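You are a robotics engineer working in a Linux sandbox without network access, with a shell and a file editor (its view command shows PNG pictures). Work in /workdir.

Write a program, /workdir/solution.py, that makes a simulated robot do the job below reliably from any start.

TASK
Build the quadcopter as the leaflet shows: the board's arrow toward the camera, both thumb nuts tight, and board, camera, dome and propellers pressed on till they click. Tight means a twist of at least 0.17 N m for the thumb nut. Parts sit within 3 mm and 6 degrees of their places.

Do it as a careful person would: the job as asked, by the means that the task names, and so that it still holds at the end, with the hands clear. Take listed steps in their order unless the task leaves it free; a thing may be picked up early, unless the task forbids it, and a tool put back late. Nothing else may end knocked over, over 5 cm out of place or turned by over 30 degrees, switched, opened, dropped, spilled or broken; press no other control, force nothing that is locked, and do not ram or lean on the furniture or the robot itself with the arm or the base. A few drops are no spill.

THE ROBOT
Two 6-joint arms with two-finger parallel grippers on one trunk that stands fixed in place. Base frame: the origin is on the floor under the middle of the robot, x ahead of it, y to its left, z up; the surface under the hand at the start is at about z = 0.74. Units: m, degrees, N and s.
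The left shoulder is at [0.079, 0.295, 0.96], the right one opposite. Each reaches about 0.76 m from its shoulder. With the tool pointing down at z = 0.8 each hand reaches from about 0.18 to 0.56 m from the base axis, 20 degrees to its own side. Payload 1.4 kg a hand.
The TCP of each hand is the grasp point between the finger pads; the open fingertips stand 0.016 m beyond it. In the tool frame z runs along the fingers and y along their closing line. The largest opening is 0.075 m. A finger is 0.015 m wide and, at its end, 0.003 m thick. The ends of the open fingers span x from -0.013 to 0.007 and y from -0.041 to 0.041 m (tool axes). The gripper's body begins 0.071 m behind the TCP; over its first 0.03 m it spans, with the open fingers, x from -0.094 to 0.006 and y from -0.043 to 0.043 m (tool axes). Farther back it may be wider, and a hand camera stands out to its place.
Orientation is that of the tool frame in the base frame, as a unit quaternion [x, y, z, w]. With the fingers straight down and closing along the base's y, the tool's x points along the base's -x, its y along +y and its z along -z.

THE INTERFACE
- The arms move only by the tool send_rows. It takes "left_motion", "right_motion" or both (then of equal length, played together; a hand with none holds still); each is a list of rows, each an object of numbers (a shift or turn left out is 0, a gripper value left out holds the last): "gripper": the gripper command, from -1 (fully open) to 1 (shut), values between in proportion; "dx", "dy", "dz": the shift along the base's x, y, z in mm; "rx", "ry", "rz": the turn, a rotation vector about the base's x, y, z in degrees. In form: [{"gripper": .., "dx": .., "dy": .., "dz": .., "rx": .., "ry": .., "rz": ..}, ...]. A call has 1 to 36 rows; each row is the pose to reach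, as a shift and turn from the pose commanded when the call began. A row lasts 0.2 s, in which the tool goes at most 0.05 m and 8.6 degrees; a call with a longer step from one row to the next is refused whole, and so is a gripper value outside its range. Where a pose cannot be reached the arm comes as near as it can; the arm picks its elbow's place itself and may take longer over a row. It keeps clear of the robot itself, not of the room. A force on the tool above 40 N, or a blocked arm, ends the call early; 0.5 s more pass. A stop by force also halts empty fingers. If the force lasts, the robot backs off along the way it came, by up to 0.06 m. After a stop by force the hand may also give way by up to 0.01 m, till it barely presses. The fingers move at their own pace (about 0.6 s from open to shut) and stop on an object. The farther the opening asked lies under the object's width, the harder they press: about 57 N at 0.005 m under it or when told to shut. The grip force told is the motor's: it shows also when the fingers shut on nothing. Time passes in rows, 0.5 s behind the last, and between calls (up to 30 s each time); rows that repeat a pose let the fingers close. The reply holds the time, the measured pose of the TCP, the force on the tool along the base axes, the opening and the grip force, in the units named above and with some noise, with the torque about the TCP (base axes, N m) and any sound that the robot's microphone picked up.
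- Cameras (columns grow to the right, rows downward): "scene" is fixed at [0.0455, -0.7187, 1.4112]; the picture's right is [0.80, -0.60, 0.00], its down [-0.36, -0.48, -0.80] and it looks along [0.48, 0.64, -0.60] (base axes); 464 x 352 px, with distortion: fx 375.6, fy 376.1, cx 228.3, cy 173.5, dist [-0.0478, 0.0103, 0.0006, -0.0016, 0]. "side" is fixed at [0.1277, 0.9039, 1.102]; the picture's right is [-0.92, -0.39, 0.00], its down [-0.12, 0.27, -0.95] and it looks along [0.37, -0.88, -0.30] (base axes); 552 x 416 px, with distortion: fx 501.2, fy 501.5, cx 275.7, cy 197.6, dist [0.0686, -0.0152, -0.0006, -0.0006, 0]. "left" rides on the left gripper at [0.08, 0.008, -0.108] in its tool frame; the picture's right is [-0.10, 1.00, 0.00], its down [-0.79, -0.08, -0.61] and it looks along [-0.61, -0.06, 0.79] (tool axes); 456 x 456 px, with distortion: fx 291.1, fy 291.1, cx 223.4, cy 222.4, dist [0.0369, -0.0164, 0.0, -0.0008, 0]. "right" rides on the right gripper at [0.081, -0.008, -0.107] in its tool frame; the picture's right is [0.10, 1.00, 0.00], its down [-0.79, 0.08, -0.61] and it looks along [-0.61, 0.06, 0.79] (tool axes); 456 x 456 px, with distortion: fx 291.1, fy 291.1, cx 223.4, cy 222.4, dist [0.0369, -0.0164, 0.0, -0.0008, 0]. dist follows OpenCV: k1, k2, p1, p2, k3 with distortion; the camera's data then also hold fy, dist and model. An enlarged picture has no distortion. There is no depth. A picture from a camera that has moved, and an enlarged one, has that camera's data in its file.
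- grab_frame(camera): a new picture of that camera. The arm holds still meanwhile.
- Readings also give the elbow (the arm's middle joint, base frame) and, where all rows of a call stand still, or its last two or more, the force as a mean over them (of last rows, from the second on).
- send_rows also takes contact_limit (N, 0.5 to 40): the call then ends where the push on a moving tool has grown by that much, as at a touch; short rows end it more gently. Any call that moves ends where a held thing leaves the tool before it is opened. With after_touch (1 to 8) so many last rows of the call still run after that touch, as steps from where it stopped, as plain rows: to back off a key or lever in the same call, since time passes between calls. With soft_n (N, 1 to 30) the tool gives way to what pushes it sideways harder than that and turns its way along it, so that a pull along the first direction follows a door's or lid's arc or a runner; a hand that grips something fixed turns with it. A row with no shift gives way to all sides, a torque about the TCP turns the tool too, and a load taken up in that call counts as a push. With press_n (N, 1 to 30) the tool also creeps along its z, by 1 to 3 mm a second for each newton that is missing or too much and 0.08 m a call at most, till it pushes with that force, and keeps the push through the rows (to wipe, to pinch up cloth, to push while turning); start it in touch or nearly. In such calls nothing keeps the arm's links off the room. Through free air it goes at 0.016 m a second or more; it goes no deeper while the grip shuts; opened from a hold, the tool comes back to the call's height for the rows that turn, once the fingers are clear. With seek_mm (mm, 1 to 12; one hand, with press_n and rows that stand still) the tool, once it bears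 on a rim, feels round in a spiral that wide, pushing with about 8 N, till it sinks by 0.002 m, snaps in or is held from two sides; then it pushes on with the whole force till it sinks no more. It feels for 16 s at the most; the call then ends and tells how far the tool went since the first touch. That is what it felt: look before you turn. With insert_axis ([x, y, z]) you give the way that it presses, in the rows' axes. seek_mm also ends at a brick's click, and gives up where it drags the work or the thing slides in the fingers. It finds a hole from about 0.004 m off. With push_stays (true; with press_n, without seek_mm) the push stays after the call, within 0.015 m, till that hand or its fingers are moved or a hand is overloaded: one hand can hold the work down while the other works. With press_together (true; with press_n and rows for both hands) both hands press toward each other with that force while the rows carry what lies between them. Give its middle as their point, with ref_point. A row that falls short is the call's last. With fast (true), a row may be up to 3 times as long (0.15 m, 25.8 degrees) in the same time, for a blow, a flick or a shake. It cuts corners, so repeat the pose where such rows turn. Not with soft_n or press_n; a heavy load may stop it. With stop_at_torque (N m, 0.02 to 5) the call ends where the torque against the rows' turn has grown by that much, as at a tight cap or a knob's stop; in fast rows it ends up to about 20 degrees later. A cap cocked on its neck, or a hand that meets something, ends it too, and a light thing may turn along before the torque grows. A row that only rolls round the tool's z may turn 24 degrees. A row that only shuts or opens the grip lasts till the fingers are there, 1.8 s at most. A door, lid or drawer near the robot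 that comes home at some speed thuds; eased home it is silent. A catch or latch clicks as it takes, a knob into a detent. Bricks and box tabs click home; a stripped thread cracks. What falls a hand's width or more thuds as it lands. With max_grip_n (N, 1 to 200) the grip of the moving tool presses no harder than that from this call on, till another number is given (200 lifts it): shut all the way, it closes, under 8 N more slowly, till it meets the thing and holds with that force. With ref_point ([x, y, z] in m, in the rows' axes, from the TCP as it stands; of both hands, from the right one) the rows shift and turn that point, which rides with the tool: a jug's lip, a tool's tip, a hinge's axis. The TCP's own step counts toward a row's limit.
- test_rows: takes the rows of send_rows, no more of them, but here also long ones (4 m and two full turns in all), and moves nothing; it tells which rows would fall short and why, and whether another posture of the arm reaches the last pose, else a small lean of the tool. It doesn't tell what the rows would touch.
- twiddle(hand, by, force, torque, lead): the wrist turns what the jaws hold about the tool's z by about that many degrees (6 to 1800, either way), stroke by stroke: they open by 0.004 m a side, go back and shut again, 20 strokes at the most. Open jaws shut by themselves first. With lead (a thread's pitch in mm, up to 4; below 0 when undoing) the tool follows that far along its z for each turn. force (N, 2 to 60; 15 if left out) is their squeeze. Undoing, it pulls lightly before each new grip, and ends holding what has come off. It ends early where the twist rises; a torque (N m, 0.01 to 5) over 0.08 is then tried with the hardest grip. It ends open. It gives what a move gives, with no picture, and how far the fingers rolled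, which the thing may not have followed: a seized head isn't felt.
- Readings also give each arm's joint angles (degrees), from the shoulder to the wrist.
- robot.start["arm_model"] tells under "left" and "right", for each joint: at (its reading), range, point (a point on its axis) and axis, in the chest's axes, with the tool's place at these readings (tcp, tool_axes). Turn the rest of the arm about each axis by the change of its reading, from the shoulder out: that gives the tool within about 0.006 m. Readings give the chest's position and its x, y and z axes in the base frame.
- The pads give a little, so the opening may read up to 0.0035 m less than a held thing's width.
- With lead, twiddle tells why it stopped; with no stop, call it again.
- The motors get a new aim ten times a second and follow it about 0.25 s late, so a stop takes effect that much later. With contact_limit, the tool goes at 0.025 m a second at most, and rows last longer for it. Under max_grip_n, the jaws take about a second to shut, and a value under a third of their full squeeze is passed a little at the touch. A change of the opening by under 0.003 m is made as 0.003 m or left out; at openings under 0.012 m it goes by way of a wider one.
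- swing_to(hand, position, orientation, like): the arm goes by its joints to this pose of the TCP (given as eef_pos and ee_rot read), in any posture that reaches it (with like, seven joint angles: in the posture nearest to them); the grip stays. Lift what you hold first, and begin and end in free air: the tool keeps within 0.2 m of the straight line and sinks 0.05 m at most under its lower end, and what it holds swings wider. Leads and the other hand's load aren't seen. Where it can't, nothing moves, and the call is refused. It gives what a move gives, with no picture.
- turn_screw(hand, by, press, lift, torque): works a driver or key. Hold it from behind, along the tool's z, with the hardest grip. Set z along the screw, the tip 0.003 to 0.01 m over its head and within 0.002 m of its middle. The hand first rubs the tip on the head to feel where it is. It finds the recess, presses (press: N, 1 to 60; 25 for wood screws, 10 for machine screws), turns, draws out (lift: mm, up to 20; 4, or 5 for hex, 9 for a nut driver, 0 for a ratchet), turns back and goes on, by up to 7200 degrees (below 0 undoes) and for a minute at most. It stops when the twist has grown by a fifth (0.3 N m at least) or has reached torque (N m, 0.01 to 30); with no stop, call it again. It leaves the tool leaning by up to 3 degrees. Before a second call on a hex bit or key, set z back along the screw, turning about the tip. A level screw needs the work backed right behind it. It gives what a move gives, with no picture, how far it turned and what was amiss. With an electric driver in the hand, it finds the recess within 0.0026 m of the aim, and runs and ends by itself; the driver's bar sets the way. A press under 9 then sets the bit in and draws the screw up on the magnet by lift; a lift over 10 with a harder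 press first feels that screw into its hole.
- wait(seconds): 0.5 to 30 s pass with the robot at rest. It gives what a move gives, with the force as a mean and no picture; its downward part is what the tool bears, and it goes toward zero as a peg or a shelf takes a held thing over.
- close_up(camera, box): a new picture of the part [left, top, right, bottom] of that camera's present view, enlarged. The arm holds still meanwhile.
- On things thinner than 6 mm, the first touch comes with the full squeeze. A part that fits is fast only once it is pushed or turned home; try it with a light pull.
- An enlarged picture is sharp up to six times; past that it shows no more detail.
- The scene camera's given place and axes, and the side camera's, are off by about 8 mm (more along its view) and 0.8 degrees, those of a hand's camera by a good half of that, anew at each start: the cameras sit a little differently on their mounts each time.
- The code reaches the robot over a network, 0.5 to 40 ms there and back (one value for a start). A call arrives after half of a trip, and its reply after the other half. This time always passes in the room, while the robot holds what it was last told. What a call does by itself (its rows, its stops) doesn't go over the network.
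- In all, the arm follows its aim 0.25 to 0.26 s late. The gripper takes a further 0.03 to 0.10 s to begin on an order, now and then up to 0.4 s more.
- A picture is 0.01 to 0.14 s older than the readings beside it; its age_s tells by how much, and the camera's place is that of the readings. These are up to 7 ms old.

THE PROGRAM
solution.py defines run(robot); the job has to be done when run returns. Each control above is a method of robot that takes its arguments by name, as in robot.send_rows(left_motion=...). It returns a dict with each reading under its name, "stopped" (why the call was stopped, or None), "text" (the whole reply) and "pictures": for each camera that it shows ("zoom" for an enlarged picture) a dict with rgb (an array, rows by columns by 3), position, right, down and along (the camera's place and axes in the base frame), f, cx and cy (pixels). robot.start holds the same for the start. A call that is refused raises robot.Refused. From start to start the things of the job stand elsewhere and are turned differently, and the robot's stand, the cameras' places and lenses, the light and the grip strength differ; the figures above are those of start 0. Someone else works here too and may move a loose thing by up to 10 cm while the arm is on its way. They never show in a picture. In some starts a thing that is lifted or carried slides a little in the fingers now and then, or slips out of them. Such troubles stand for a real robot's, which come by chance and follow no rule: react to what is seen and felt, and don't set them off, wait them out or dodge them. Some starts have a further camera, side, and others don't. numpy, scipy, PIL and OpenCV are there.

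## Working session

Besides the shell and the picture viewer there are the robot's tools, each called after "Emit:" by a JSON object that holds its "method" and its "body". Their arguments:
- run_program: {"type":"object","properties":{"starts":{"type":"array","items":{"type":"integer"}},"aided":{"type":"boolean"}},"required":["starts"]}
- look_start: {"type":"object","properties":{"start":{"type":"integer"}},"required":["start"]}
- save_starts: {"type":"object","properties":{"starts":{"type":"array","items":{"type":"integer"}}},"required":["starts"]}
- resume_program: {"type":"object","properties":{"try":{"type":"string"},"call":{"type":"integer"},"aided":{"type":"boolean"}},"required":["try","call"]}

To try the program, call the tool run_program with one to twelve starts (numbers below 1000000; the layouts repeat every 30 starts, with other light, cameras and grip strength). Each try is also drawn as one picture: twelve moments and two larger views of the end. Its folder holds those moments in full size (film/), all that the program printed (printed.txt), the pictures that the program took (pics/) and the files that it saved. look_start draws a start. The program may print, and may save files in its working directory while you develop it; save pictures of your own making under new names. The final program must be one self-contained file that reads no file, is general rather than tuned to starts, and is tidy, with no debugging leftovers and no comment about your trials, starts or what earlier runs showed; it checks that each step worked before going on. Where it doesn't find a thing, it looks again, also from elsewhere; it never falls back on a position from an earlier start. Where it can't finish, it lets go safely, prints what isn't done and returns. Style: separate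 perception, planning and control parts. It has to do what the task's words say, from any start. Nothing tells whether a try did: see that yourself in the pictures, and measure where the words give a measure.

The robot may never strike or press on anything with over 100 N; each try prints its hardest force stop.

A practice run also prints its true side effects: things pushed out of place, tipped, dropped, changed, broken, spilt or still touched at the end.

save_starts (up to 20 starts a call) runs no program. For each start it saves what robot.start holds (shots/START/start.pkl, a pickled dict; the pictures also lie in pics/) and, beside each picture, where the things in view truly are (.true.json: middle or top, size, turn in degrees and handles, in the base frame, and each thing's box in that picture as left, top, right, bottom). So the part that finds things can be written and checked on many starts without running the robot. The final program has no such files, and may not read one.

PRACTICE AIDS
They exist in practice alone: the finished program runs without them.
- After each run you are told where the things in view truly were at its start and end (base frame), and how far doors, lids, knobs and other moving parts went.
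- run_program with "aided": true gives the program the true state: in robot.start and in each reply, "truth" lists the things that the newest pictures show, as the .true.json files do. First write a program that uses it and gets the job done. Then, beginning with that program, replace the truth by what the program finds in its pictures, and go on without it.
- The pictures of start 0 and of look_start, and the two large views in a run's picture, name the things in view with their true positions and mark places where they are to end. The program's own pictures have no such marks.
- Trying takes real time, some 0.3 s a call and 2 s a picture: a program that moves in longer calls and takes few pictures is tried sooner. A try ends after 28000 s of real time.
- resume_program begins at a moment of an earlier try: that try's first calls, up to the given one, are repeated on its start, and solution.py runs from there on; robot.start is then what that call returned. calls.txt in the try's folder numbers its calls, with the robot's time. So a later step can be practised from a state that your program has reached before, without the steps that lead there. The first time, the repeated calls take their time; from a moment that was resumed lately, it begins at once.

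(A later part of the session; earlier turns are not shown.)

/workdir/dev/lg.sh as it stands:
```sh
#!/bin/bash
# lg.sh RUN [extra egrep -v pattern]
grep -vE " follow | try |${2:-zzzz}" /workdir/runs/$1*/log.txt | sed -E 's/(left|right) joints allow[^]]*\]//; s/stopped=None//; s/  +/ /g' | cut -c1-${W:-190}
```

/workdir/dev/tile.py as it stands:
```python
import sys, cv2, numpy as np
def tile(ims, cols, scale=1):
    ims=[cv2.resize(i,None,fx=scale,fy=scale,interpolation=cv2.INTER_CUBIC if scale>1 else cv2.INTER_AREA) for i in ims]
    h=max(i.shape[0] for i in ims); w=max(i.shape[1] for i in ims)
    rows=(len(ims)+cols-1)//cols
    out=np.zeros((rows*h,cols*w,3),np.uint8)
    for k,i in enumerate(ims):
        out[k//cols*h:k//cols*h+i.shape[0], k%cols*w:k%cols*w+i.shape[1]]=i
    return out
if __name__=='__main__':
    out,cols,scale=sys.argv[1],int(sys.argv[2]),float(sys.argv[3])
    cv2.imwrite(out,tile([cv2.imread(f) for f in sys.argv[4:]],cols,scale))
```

```bash
cd /workdir; W=120 dev/lg.sh 025 " rows | held |gripped|take error|HOVER|TAP" | awk '($1>=455 && $1<=504)' | cut -d' ' -f1,3- | tail -26; echo; W=120 dev/lg.sh 025 " rows | held |gripped|take error|HOVER|TAP" | awk '($1>=548 && $1<=704)' | cut -d' ' -f1,3- | grep -v "TURN [-0-9]* 0.0[0-7]" | tail -60
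```

```text
455 TURN -80 0.04 [-1.02 0.46 -0.34 -0.03 -0.13 -0.54]
456 TURN -105 0.10 [-1.03 0.99 -0.26 0.11 -0.14 -0.43]
457 TURN -130 0.04 [-0.16 1.38 -0.42 -0.12 -0.31 0.07]
458 TURN -155 0.09 [ 0.74 0.35 -0.26 -0.2 -0.14 -0.27]
463 misfit purple nut 0.77 115.80 [-0.59 -0.64 0.88 -0.79 -0.1 -2.36]
465 TURN 45 0.05 [-1.57 -0.09 -0.09 -0.08 0.11 -0.19]
466 TURN 20 0.09 [ 0.01 -0.62 -0.28 0.03 0.25 -0.3 ]
467 TURN -5 0.09 [-0.47 0.47 0.23 0.09 -0.08 -0.59]
468 TURN -30 0.05 [-0.93 0.13 0.13 0.24 -0.12 -0.48]
469 TURN -55 0.06 [-1.72 -0. -0.13 0.02 -0.42 -0.3 ]
470 TURN -80 0.09 [-1.58 0.53 0.23 0.16 -0.29 -0.69]
471 TURN -105 0.09 [-2.03 0.88 -0.04 -0.21 -0.67 -0.68]
472 TURN -130 0.19 [-1.31 1.17 -0.05 -0.52 -0.59 -1.21]
476 TURN -138 0.21 [-0.64 0.95 0.32 -0.38 -0.46 -1.31]
480 TURN -146 0.22 [-0.12 0.93 0.36 -0.34 -0.4 -1.32]
484 TURN -154 0.22 [ 0.46 0.49 0.45 -0.55 -0.29 -1.52]
488 TURN -155 0.26 [ 0.09 0.43 0.38 -0.55 -0.2 -1.32]
493 misfit purple nut 0.78 111.80 [-0.58 -0.35 0.34 -0.76 0.07 -3.03]
498 TURN 45 0.32 [-2.81 -0.94 0. -0.21 -0.12 -2.33]
504 misfit purple nut 0.73 113.80 [-0.56 -0.03 -0.38 -0.71 -0.1 3.27]
504 SNAP 504
504 MOVE purple nut right 3.89 tilt 40.00 [65.14 -5.88] [ 51. -18.] 0.00 aside

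570 moved? 0.61 [-1.12 -1.32 0.78 -0.8 0.16 -3.8 ]
570 misfit purple nut 0.69 111.00 [ 0.15 1.49 6.21 -0.93 0.32 -7.43]
573 TURN 45 0.11 [ 4.71 2.71 -0.25 -0.42 1.03 -0.17]
579 moved? 0.59 [-0.57 -0.97 -0.34 -0.55 -0.31 -2.85]
580 misfit purple nut 0.75 112.00 [-0.21 0.27 4.9 -0.94 0.07 3.92]
583 TURN 45 0.10 [ 3.11 1.4 2.38 0.07 0.85 -0.43]
584 TURN -65 0.10 [ 3.78 -0.39 2.31 -0.11 0.66 -0.26]
589 moved? 0.60 [-0.99 -1.05 -0.14 -0.36 -0.27 -1.16]
590 misfit purple nut 0.74 113.00 [-0.22 0.16 4.09 -0.92 0.15 3.39]
595 TURN -75 0.08 [ 3.24 -1.16 -0.7 0.13 0.76 -0.18]
599 moved? 0.59 [-0.69 -1.18 -0.34 -0.33 -0.29 -0.93]
600 misfit purple nut 0.73 113.60 [-0.27 0.23 3.48 -0.84 0.21 -2.03]
604 TURN -75 0.08 [ 3.05 -0.09 -0.21 0.21 0.69 -0.49]
608 moved? 0.60 [-0.53 -0.76 -0.3 -0.28 -0.3 -0.94]
609 misfit purple nut 0.71 112.60 [-0.29 0.13 2.98 -0.9 0.21 -5.74]
612 TURN -65 0.08 [ 1.97 -0.03 0.65 -0. 0.28 -0.25]
617 moved? 0.60 [-1.23 -0.65 -0.46 -0.21 -0.22 -0.65]
618 misfit purple nut 0.72 113.20 [-0.36 0.04 2.17 -1.09 0.06 4.68]
620 TURN 130 0.08 [ 0.69 0.13 -0.88 -0.01 0.24 -0.32]
622 TURN 80 0.10 [ 2.09 0.29 -0.3 0.14 0.29 0.04]
623 TURN 55 0.09 [ 1.81 0.22 -0.78 0.29 0.49 -0.25]
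626 TURN -20 0.09 [ 1.88 -0.42 -0.54 0.06 0.07 -0.14]
629 TURN -75 0.08 [ 0.79 -0.35 -0.45 -0.09 0.03 -0.48]
633 moved? 0.61 [ 1.65 0.58 -0.2 -0.26 -0.2 0.26]
634 misfit purple nut 0.72 111.80 [-0.36 0. 1.45 -1.13 0.27 -0.74]
637 TURN 130 0.09 [-0.07 0.04 -0. 0.09 -0.06 -0.47]
640 TURN 55 0.11 [ 1.76 0.33 0.68 -0.02 0.34 -0.5 ]
641 TURN 30 0.09 [ 1.16 -0.5 0.23 -0.19 0.35 -0.17]
646 TURN -75 0.08 [ 1.16 -1.52 0.45 0.04 0.2 -0.64]
650 moved? 0.60 [ 0.42 2.41 0.01 -0.29 -0.17 -2.81]
651 misfit purple nut 0.74 112.60 [-0.17 0.45 0.73 -1.2 -0.35 -5.15]
653 TURN 130 0.08 [ 0.13 0.48 -0.59 0.1 -0.05 0.03]
654 TURN 105 0.12 [-0.28 0.09 -0.88 0.08 0.03 -0.01]
655 TURN 80 0.09 [-0.22 1.36 -0.66 0.21 0.04 -0.3 ]
656 TURN 55 0.08 [ 1.07 1.02 -0.57 -0.01 0.33 -0.16]
657 TURN 30 0.08 [ 0.99 1.19 -0.82 -0.02 0.14 -0.15]
659 TURN -20 0.09 [ 1.66 0.48 -0.93 -0.15 0.21 -0.27]
666 moved? 0.61 [ 1. 1.7 -0.25 -0.35 -0.23 -2.43]
667 misfit purple nut 0.78 112.80 [-0.27 -0.05 0.15 -1.26 -0.33 -5.39]
669 TURN 130 0.10 [-0.54 2.11 -0.14 -0.23 0.05 -0.49]
670 TURN 105 0.09 [-1.1 2.52 -0.2 -0.39 0.18 -0.44]
671 TURN 80 0.18 [ 0.07 2.87 0.31 -0.4 0.15 -0.72]
672 TURN 72 0.11 [-1.41 3.92 0.41 -0.18 -0.16 -0.82]
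673 TURN 47 0.15 [-3.81 4.33 0.2 -0.5 -0.88 -1.35]
674 TURN 39 0.12 [-5.12 3.27 0.14 -0.27 -1.17 -0.62]
675 TURN 14 0.21 [-4.64 4.97 -0.08 -0.66 -1.37 -1.36]
676 TURN 6 0.19 [-3.06 4.26 -0.27 -0.48 -1.14 -1.4 ]
677 TURN -2 0.23 [-2.11 3.99 -0.08 -0.74 -1.03 -1.25]
678 TURN -10 0.23 [-1.85 4.63 -0.28 -0.89 -1.01 -1.68]
682 TURN -18 0.24 [-0.45 4.16 -0.15 -0.52 -0.62 -1.63]
686 TURN -26 0.22 [ 0.78 3.55 0.12 -0.64 -0.49 -1.27]
690 TURN -34 0.23 [ 1.32 3.4 0.29 -0.7 -0.6 -1.62]
694 TURN -42 0.27 [ 1.86 2.86 -0.04 -0.65 -0.38 -1.82]
698 TURN -50 0.28 [ 2.55 2.64 0.11 -0.89 -0.27 -1.99]
703 moved? 0.13 [ -2.15 12.18 0.09 -0.05 0.15 -14.44]
703 LOST grey hub
704 moved? 0.20 [ -1.99 10.35 -0.08 -0.16 0.09 -12.47]
704 misfit purple nut 0.67 113.40 [ 2.7 0.81 -0.34 0.68 1.03 4.05]
704 SNAP 704
704 MOVE yellow guard left 2.61 tilt 16.00 [58.29 40.79] [40.32 -9.26] -63.56 seat
```

```bash
cd /workdir; python3 dev/tile.py v/a.png 3 .9 $(ls runs/025*/o*.jpg | awk -F/o0 '{n=$2+0; if ((n>=107&&n<=110)||n==554||n==556||n==559||n==569) print}' | head -6)
```

```text
(no output)
```

View /workdir/v/a.png

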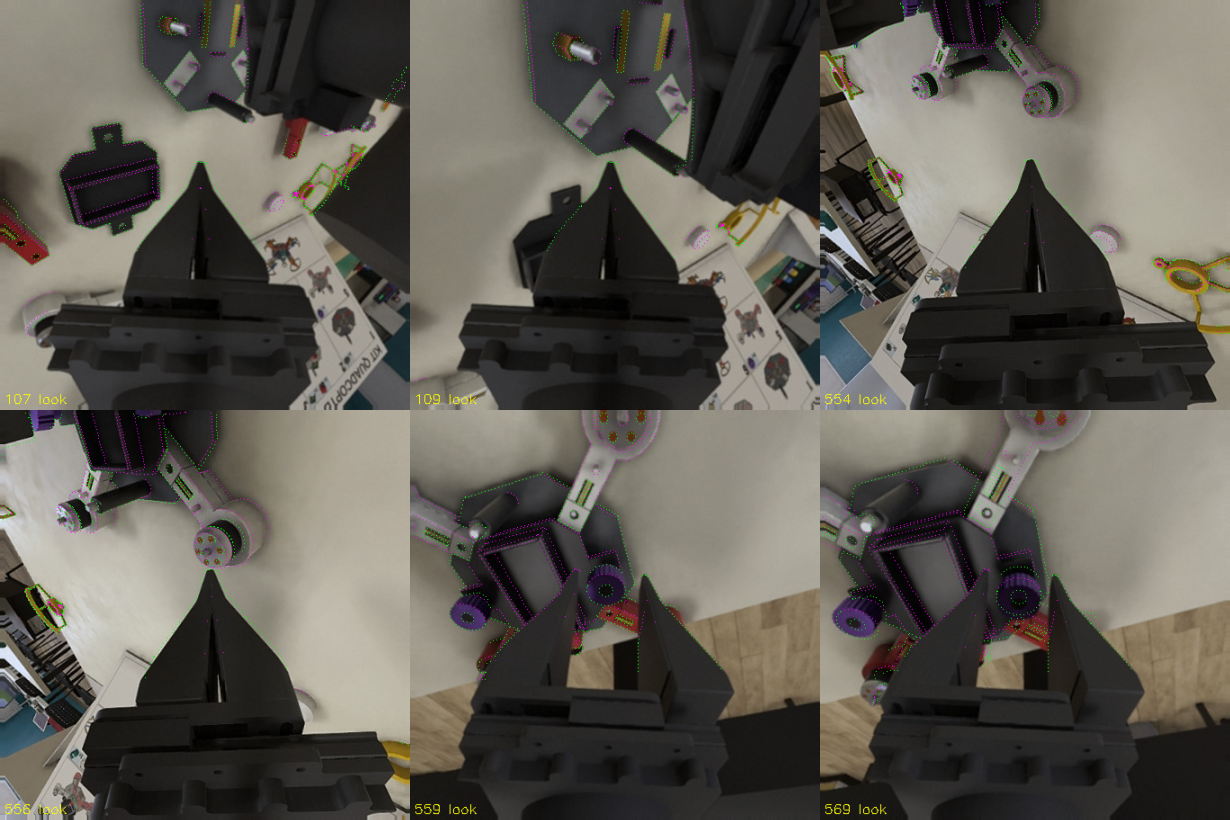

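```bash
cd /workdir && ls && wc -l src/* dev/*.py
```

```text
dev
pics
runs
shots
solution.py
src
start0
v
   108 src/a_geom.py
   172 src/b_solid.py
   120 src/c_parts.py
   178 src/d_fit.py
   124 src/e_kin.py
   102 src/f_belief.py
   286 src/g_scene.py
   306 src/h_plan.py
   130 src/i_hand.py
   280 src/j_job.py
    63 dev/ba.py
    28 dev/base.py
    18 dev/camsz.py
    43 dev/ex1.py
    22 dev/ex2.py
     2 dev/ex3.py
    73 dev/fing.py
    27 dev/fr.py
    44 dev/hooks.py
    21 dev/kinerr.py
    33 dev/kinerr2.py
    33 dev/lay.py
    24 dev/lay2.py
    26 dev/lib.py
    16 dev/ov.py
    19 dev/ov2.py
    94 dev/pm.py
    17 dev/rect.py
    16 dev/rep.py
     5 dev/scene5.py
     5 dev/setp.py
     9 dev/showlog.py
    19 dev/t1.py
    16 dev/t2.py
    13 dev/t3.py
    25 dev/t4.py
    49 dev/t5.py
    21 dev/t6.py
     7 dev/t7.py
    14 dev/t8.py
     8 dev/t9.py
    12 dev/tile.py
     5 dev/x1.py
     3 dev/x2.py
    19 dev/x_survey.py
    14 dev/xl.py
  2669 total
```

```bash
cd /workdir && cat src/j_job.py src/i_hand.py
```

```text
# ======================================================================================
# Control: taking, setting down and mounting parts
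# ======================================================================================

# Where a hand looks from (x, y to its own side, z, heading to its own side, tilt); the first is where it rests.
STATIONS = [(0.27, 0.42, 0.97, 15, 0), (0.28, 0.12, 0.97, -15, 0), (0.46, 0.16, 0.94, -15, 8), (0.47, 0.4, 0.94, 10, 8),
            (0.33, 0.2, 0.93, -95, 0), (0.56, 0.28, 0.93, 0, 22), (0.55, 0.1, 0.93, -20, 25), (0.4, 0.3, 0.95, 0, 0)]
CARRY = 0.085
# The twist that is read when a nut counts as tight (N m); it includes the friction of the wrist and of the thread.
TIGHT = 0.27


class Setback(Exception):
    """A step went wrong; it may be tried again."""


class Builder:
    def __init__(self, robot):
        self.robot = robot
        self.hands = [Hand(robot, name) for name in HANDS]
        self.scene = Scene(self.hands)
        self.steps, self.planner = leaflet(self.scene.hub), None

    def other(self, hand):
        return self.hands[1] if hand is self.hands[0] else self.hands[0]

    def lowest(self, hand, T):
        """The height over the table of the lowest point of the fingers or of what they hold, with the tool at T."""
        points = FINGERTIP if hand.held is None else np.vstack([FINGERTIP, apply(hand.held.local, hand.held.model.corners)])
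        return apply(T, points)[:, 2].min() - TABLE

    def above(self, hand, T, height=CARRY):
        return raised(T, max(0.0, height - self.lowest(hand, T)))

    def go(self, hand, goal, **options):
        if not hand.line(goal, **options):
            raise Setback(f'the {hand.name} hand was stopped')

    def travel(self, hand, goal, opening=None):
        """Rises, if need be, and goes over everything to a pose."""
        if self.lowest(hand, hand.T) < CARRY - 0.01:
            self.go(hand, self.above(hand, hand.T), free=False)
        hand.get_in_step()
        path = [self.above(hand, T) for T in hand.sweep(self.above(hand, goal))]
        if not hand.follow(path, opening=opening):
            raise Setback(f'the {hand.name} hand was stopped on its way')

    def go_to_station(self, hand, index):
        x, y, z, heading, tilt = STATIONS[index]
        self.travel(hand, aimed((x, y * hand.side, z), heading * hand.side, tilt), WIDE)

    def make_way(self, hand):
        """Brings the other hand to where it rests."""
        other = self.other(hand)
        if length(other.T[:2, 3] - (STATIONS[0][0], STATIONS[0][1] * other.side)) > 0.03:
            self.go_to_station(other, 0)

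    def survey(self):
        for hand in self.hands:
            self.make_way(hand)
            self.go_to_station(hand, 2)
            self.scene.calibrate(hand)
            for index in (2, 1, 4, 0, 3):
                self.go_to_station(hand, index)
                self.scene.look(hand)
        for index, hand in itertools.product((5, 6, 7, 2, 3, 1), self.hands):
            if self.scene.those('unseen'):
                self.make_way(hand)
                self.go_to_station(hand, index)
                self.scene.look(hand)
        self.planner = Planner(self.scene)

    def take(self, move):
        hand, part = move.hand, move.part
        self.make_way(hand)
        planned = part.T
        self.travel(hand, planned @ move.tool, move.width + 2 * TAKE_GAP)
        self.scene.look(hand)
        if part.state != 'loose' or not self.scene.inspect(hand, part):
            raise Setback(f'the {part} is not where it was')
        if length(part.T[:3, 3] - planned[:3, 3]) > 0.012 or not self.planner.has_room(move, part.T):
            raise Setback(f'the {part} does not lie as planned')
        self.go(hand, self.above(hand, part.T @ move.tool, min(part.model.corners[:, 2].max(), 0.07) + 0.008))
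        if not self.scene.inspect(hand, part):
            raise Setback(f'the {part} is not where it was')
        self.go(hand, part.T @ move.tool, step=0.012)
        log('take error', twist_of(inv(part.T @ move.tool) @ hand.T) / U)
        hand.set_opening(0)
        log('gripped', part, hand.opening / MM, move.width / MM)
        if not -0.005 < hand.opening - move.width < 0.003:
            hand.set_opening(move.width + 2 * TAKE_GAP)
            self.scene.belief.doubt(part, 5, 5)
            raise Setback(f'the fingers missed the {part}')
        local = inv(hand.T) @ part.T
        local[1, 3] -= (local @ move.tool)[1, 3]
        part.state, part.parent, part.local, hand.held, hand.taken = 'held', hand, local, part, local
        self.go(hand, self.above(hand, hand.T))
        self.scene.inspect_held(hand)

    def let_go(self, hand, parent=None):
        part, T = hand.held, hand.held.T
        hand.set_opening(hand.opening + 2 * LEAVE_GAP + 2 * MM)
        hand.held, part.parent, part.state = None, parent, 'mounted' if parent else 'loose'
        part.local = T if parent is None else inv(parent.T) @ T
        self.scene.belief.forget(part, 2, 3)

    def set_down(self, move):
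        hand, part, goal = move.hand, move.part, move.goal
        self.travel(hand, goal @ inv(part.local))
        self.scene.look(hand)
        self.scene.inspect_held(hand)
        self.go(hand, raised(goal, 0.01) @ inv(part.local))
        self.go(hand, raised(goal, -0.001) @ inv(part.local), step=0.005, free=False)
        self.let_go(hand)
        part.local = place(*part.T[:2, 3], TABLE, yaw_of(part.T))
        self.go(hand, self.above(hand, hand.T), free=False)
        self.scene.look(hand)

    def carry_out(self, move):
        log('MOVE', move.part, move.hand.name, move.cost, 'tilt', 180 - tilt_of(move.tool), move.part.T[:2, 3] * 100, move.goal[:2, 3] * 100, yaw_of(move.goal), 'seat' if move.seat else 'aside')
        if move.seat:
            move.seat.local = move.seat.local @ inv(move.seat.T) @ move.goal
        self.take(move)
        if move.seat:
            self.mount(move.hand, move.seat)
        else:
            self.set_down(move)

    def mount(self, hand, seat):
        """Puts the held part into its seat, clicks it home if it is of that kind, and checks it there."""
        part, hub = hand.held, self.scene.hub
        self.travel(hand, seat.T @ inv(part.local))
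        self.scene.look(hand)
        self.scene.inspect_held(hand, seat.parent)
        self.lower(hand, seat, seat.entry + 0.02)
        self.scene.look(hand)
        self.scene.inspect_held(hand, seat.parent)
        hand.clicked = False
        self.insert(hand, seat)
        if part.kind in CLICKING:
            self.press_home(hand, seat)
        self.let_go(hand, seat.parent)
        seat.part, seat.done = part, hand.clicked if part.kind in CLICKING else part.kind != 'nut'
        part.local = raised(seat.local, 0 if seat.done else seat.rest)
        self.scene.belief.forget(part, 0.7, 1.5)
        self.scene.belief.doubt(hub, 1, 1)
        self.go(hand, raised(hand.T, 0.035), free=False)
        self.scene.look(hand)
        self.scene.misfit(hand, part, seat.local)

    def lower(self, hand, seat, height, step=0.02, free=True):
        """Brings the held part to a height over its seat; gives the height that it reached."""
        self.go(hand, raised(seat.T, height) @ inv(hand.held.local), step=step, free=free)
        return hand.held.T[2, 3] - seat.T[2, 3]

    def insert(self, hand, seat):
        """Lets the held part down into its fit with light touches, and tries anew whenever it meets a rim."""
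        part, height, inside = hand.held, seat.entry, seat.rest + 1.6 * MM
        for attempt in range(8):
            height = self.lower(hand, seat, height + 4 * MM, 0.01, attempt == 0)
            self.scene.inspect_held(hand, seat.parent)
            log('HOVER', part, twist_of(inv(seat.T) @ part.T) / U)
            while height > inside:
                aim = max(height - 10 * MM, seat.rest - 2.5 * MM)
                height = self.lower(hand, seat, aim, 0.004, False)
                log('TAP', aim / MM, twist_of(inv(seat.T) @ part.T) / U)
                if height > aim + 3 * MM:
                    break
            self.scene.belief.doubt(self.scene.hub, 0.5, 0.5)
            self.scene.inspect_held(hand, seat.parent)
            height = part.T[2, 3] - seat.T[2, 3]
            log('SEEN', part, twist_of(inv(seat.T) @ part.T) / U)
            if height <= inside:
                return
            self.lower(hand, seat, height + 12 * MM, free=False)
        raise Setback(f'the {part} does not go in')

    def press_home(self, hand, seat):
        """Pushes ever harder until it clicks. The camera's socket overhangs, so there the hub is held down."""
        holder = self.other(hand) if seat.kind == 'camera' else None
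        if holder:
            self.hold_down(holder, apply(self.scene.hub.T, np.array([-22 * holder.side, 58, DECK]) * MM), 4)
        for force in (15, 23, 30):
            if not hand.clicked:
                hand.press(force)
                log('PRESS', force, hand.clicked, hand.reply[hand.name + '_mean force'], twist_of(inv(seat.T) @ hand.held.T) / U if hand.held else '')
        hand.press(1)
        if holder:
            self.lift_off(holder)

    def hold_down(self, hand, spot, force):
        """Presses the shut fingertips on a spot of the work, leaning out of the other hand's way."""
        hub, R = self.scene.hub, rx(-35 * hand.side) @ DOWN
        local = inv(hub.T) @ pose(rz(yaw_of(hub.T) + 90) @ R, spot) @ place(z=-16 * MM)
        self.travel(hand, raised(hub.T @ local @ place(z=-0.09), 0.02), 0)
        self.scene.look(hand)
        self.go(hand, raised(hub.T @ local @ place(z=-0.015), 0.015))
        self.scene.look(hand)
        self.go(hand, raised(hub.T @ local, 0.003), step=0.01)
        hand.press(force)
        log('HOLD', twist_of(inv(hub.T @ local) @ hand.T) / U)

    def lift_off(self, hand):
        hand.press(1)
        self.go(hand, raised(hand.T @ place(z=-0.09), 0.02), free=False)

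    def tighten(self, seat):
        """Runs a nut down its stud, stroke by stroke, while the other hand holds the far rear arm down."""
        nut, hub = seat.part, self.scene.hub
        hand = self.hands[0] if seat.T[1, 3] > hub.T[1, 3] else self.hands[1]
        holder = self.other(hand)

        def tool(heading):
            return aimed(nut.T[:3, 3] + (0, 0, 21.5 * MM), heading) @ place(2 * MM)

        def arc(start, end):
            return [tool(heading) for heading in np.linspace(start, end, math.ceil(abs(end - start) / 8) + 1)[1:]]

        headings = [heading for heading in range(-180, 181, 5) if hand.gauge.margin(tool(heading)) > 4]
        first, last = max(headings), min(headings)
        self.make_way(hand)
        self.travel(hand, tool(first), 0.036)
        self.scene.look(hand)
        self.go(hand, raised(tool(first), 0.025))
        motor = max((arm.T for arm in self.steps[2][:2]), key=lambda T: T[1, 3] * holder.side)[:3, 3]
        self.hold_down(holder, motor + np.array([0, 8 * holder.side, MOTOR]) * MM, 10)
        for stroke in range(16):
            self.scene.belief.doubt(hub, 1.5, 1)
            self.scene.look(hand)
            off = self.scene.misfit(hand, nut, seat.local)
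            if off is None:
                raise Setback('the nut is not to be seen on its stud')
            nut.local = raised(seat.local, max(off[2], 0))
            if stroke == 0 or length(hand.T[:3, 3] - tool(first)[:3, 3]) > 2 * MM:
                self.go(hand, tool(first), step=0.012)
            hand.set_opening(0)
            heading, twist = first, 0.0
            while heading > last and twist < TIGHT:
                step = min(heading - last, 8 if twist > 0.13 else 25 if off[2] < 2.5 * MM else 110)
                if not hand.follow(arc(heading, heading - step), free=False):
                    raise Setback('the hand was stopped on the nut')
                heading, twist = heading - step, hand.twist()
                twist = hand.twist(4) if twist > TIGHT - 0.03 else twist
                log('TURN', heading, twist, twist_of(inv(tool(heading)) @ hand.T) / U)
            hand.set_opening(0.036)
            if twist >= TIGHT:
                seat.done = off[2] < 2 * MM
                break
            if not hand.follow(arc(heading, first)):
                raise Setback('the hand was stopped on the nut')
        self.go(hand, raised(hand.T, 0.035), free=False)
        self.lift_off(holder)
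        self.scene.belief.doubt(hub, 4, 3)
        self.scene.look(hand)
        self.scene.misfit(hand, nut, seat.local)

    def advance(self):
        """Does the next thing that the job needs; false when nothing is left."""
        planner, hub = self.planner, self.scene.hub
        seats = next(([seat for seat in step if not seat.done] for step in self.steps
                      if not all(seat.done for seat in step)), None)
        if seats is None:
            return False
        if planner.site is None:
            planner.choose_site()
        if not self.scene.those('mounted') and (length(hub.T[:2, 3] - planner.site[:2, 3]) > 0.015
                                                or abs(wrap(yaw_of(inv(planner.site) @ hub.T))) > 8):
            move = planner.site_move()
        elif any(seat.part for seat in seats):
            seat = next(seat for seat in seats if seat.part)
            if seat.kind == 'nut':
                self.tighten(seat)
                return True
            raise Setback('not clicked')
        else:
            move = planner.next_move(seats)
        if move is None:
            raise Setback(f'no way is found to go on with the {seats[0]}')
        self.carry_out(move)
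        return True
# ======================================================================================
# Control: moving one hand
# ======================================================================================

def camera_pose(picture):
    u, _, vt = np.linalg.svd(np.array([picture['right'], picture['down'], picture['along']], float).T)
    return pose(u @ vt, picture['position'])


class Hand:
    """Moves one tool through true poses, allowing for the arm's errors and for its joints' friction."""

    def __init__(self, robot, name):
        self.robot, self.name, self.side = robot, name, 1 if name == 'left' else -1
        self.linkage = Linkage(robot.start['arm_model'][name], np.array(robot.start['chest position']))
        self.gauge = Gauge(self.linkage)
        self.friction, self.bias = np.array([0.15, 0.34, 0.15, 0.15, 0.2, 0.22]), np.zeros(6)
        self.held, self.taken, self.clicked = None, None, False
        self._note(robot.start)
        self.command, self.in_step = self.read, False
        self.told_mount = inv(self.read) @ camera_pose(robot.start['pictures'][name])
        self.mount, self.white, self.view = self.told_mount, None, None

    def _note(self, reply):
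        self.reply, self.opening = reply, reply[self.name + '_width']
        self.clicked |= any(sound in str(reply.get('heard')) for sound in ('snap', 'click'))
        self.read = pose(Rotation.from_quat(reply[self.name + '_ee_rot']).as_matrix(), reply[self.name + '_eef_pos'])
        return reply

    @property
    def angles(self):
        return self.linkage.solve(self.read)

    @property
    def T(self):
        return self.gauge.truly(self.angles)[0]

    def picture(self, box=None):
        """A picture of this hand's camera, enlarged if a box is given; it also tells the pose as read."""
        if box is None:
            picture = self.robot.grab_frame(camera=self.name)['pictures'][self.name]
        else:
            picture = self.robot.close_up(camera=self.name, box=box)['pictures']['zoom']
        self.read = camera_pose(picture) @ inv(self.told_mount)
        return picture

    def _rows(self, commands, step):
        """Splits a path of commanded poses into steps that are short enough."""
        before = self.command
        for T in commands:
            shift, swing = T[:3, 3] - before[:3, 3], turn_of(T[:3, :3] @ before[:3, :3].T)
            n = max(1, math.ceil(length(shift) / step), math.ceil(length(swing) / (8.3 * DEG)))
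            yield from (pose(turn(swing * k / n) @ before[:3, :3], before[:3, 3] + shift * k / n)
                        for k in range(1, n + 1))
            before = T

    def _send(self, commands, opening=None, **options):
        rows = []
        for T in commands:
            values = np.r_[(T[:3, 3] - self.command[:3, 3]) / MM, turn_of(T[:3, :3] @ self.command[:3, :3].T) / DEG]
            rows.append(dict(zip(('dx', 'dy', 'dz', 'rx', 'ry', 'rz'), values.round(3).tolist())))
            if opening is not None:
                rows[-1]['gripper'] = float(np.clip(1 - 2 * opening / WIDE, -1, 1))
        reply = self._note(self.robot.send_rows(**{self.name + '_motion': rows}, **options))
        self.command = commands[-1]
        log('rows', self.name, len(rows), options, reply)
        if reply['stopped'] or 'press_n' in options:
            self.command, self.in_step = self.read, False
        return reply

    def get_in_step(self):
        """Makes the commanded pose a known one again; for free air only."""
        if not self.in_step:
            T = self.read
            self._note(self.robot.swing_to(hand=self.name, position=T[:3, 3].tolist(),
                                           orientation=Rotation.from_matrix(T[:3, :3]).as_quat().tolist(),
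                                           like=self.reply[self.name + '_joint angles']))
            self.command, self.in_step = T, True

    def follow(self, poses, step=0.045, opening=None, free=True, **options):
        """Goes through true poses, by at most step a row; false if the move was stopped."""
        before, lead, commands = self.angles, np.zeros(6), []
        for T in poses:
            q = self.gauge.joints(T)
            lead = np.clip(lead + (q - before) / 0.15, -1, 1)
            commands.append(self.linkage.frames(q + self.bias + lead * self.friction)[0])
            before = q
        rows = list(self._rows(commands, step))
        while rows:
            turned = [length(turn_of(T[:3, :3] @ self.command[:3, :3].T)) > 160 * DEG for T in rows[:36]]
            n = turned.index(True) if any(turned) else len(turned)
            if self._send(rows[:n], opening, **options)['stopped']:
                return False
            rows = rows[n:]
        if free and self.in_step:
            miss = np.clip(before - self.angles, -0.4, 0.4)
            self.bias = np.clip(self.bias + 0.15 * miss, -1.5, 1.5)
            self.friction = np.clip(self.friction + 0.1 * miss * lead, 0.03, 1.0)
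        return True

    def line(self, goal, step=0.03, **options):
        """Goes to a pose along a straight line."""
        start = self.T
        shift, swing = goal[:3, 3] - start[:3, 3], turn_of(goal[:3, :3] @ start[:3, :3].T)
        n = max(1, math.ceil(length(shift) / step))
        return self.follow([pose(turn(swing * k / n) @ start[:3, :3], start[:3, 3] + shift * k / n)
                            for k in range(1, n + 1)], **options)

    def sweep(self, goal):
        """Poses on the way to a goal, as the joints would go there."""
        start, end = self.angles, self.gauge.joints(goal)
        poses = [self.gauge.truly(start + (end - start) * s)[0] for s in np.linspace(0, 1, 5)]
        n = 4 * max(max(length(b[:3, 3] - a[:3, 3]) / 0.043, length(turn_of(b[:3, :3] @ a[:3, :3].T)) / (7.6 * DEG))
                    for a, b in zip(poses, poses[1:]))
        return [self.gauge.truly(start + (end - start) * s)[0] for s in np.linspace(0, 1, math.ceil(n) + 2)[1:]]

    def set_opening(self, opening):
        return self._send([self.command], opening)

    def press(self, force):
        """Pushes straight down with a force, which stays until the hand is moved."""
        self._send([self.command] * 12, press_n=force, insert_axis=[0, 0, -1], push_stays=True)

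    def pause(self):
        return self._note(self.robot.wait(seconds=0.5))

    def twist(self, readings=1):
        """The torque that resists a clockwise turn about the vertical, as a mean of some readings."""
        replies = [self.reply] + [self.pause() for _ in range(readings - 1)]
        return float(np.mean([reply[self.name + '_torque'][2] for reply in replies]))
```

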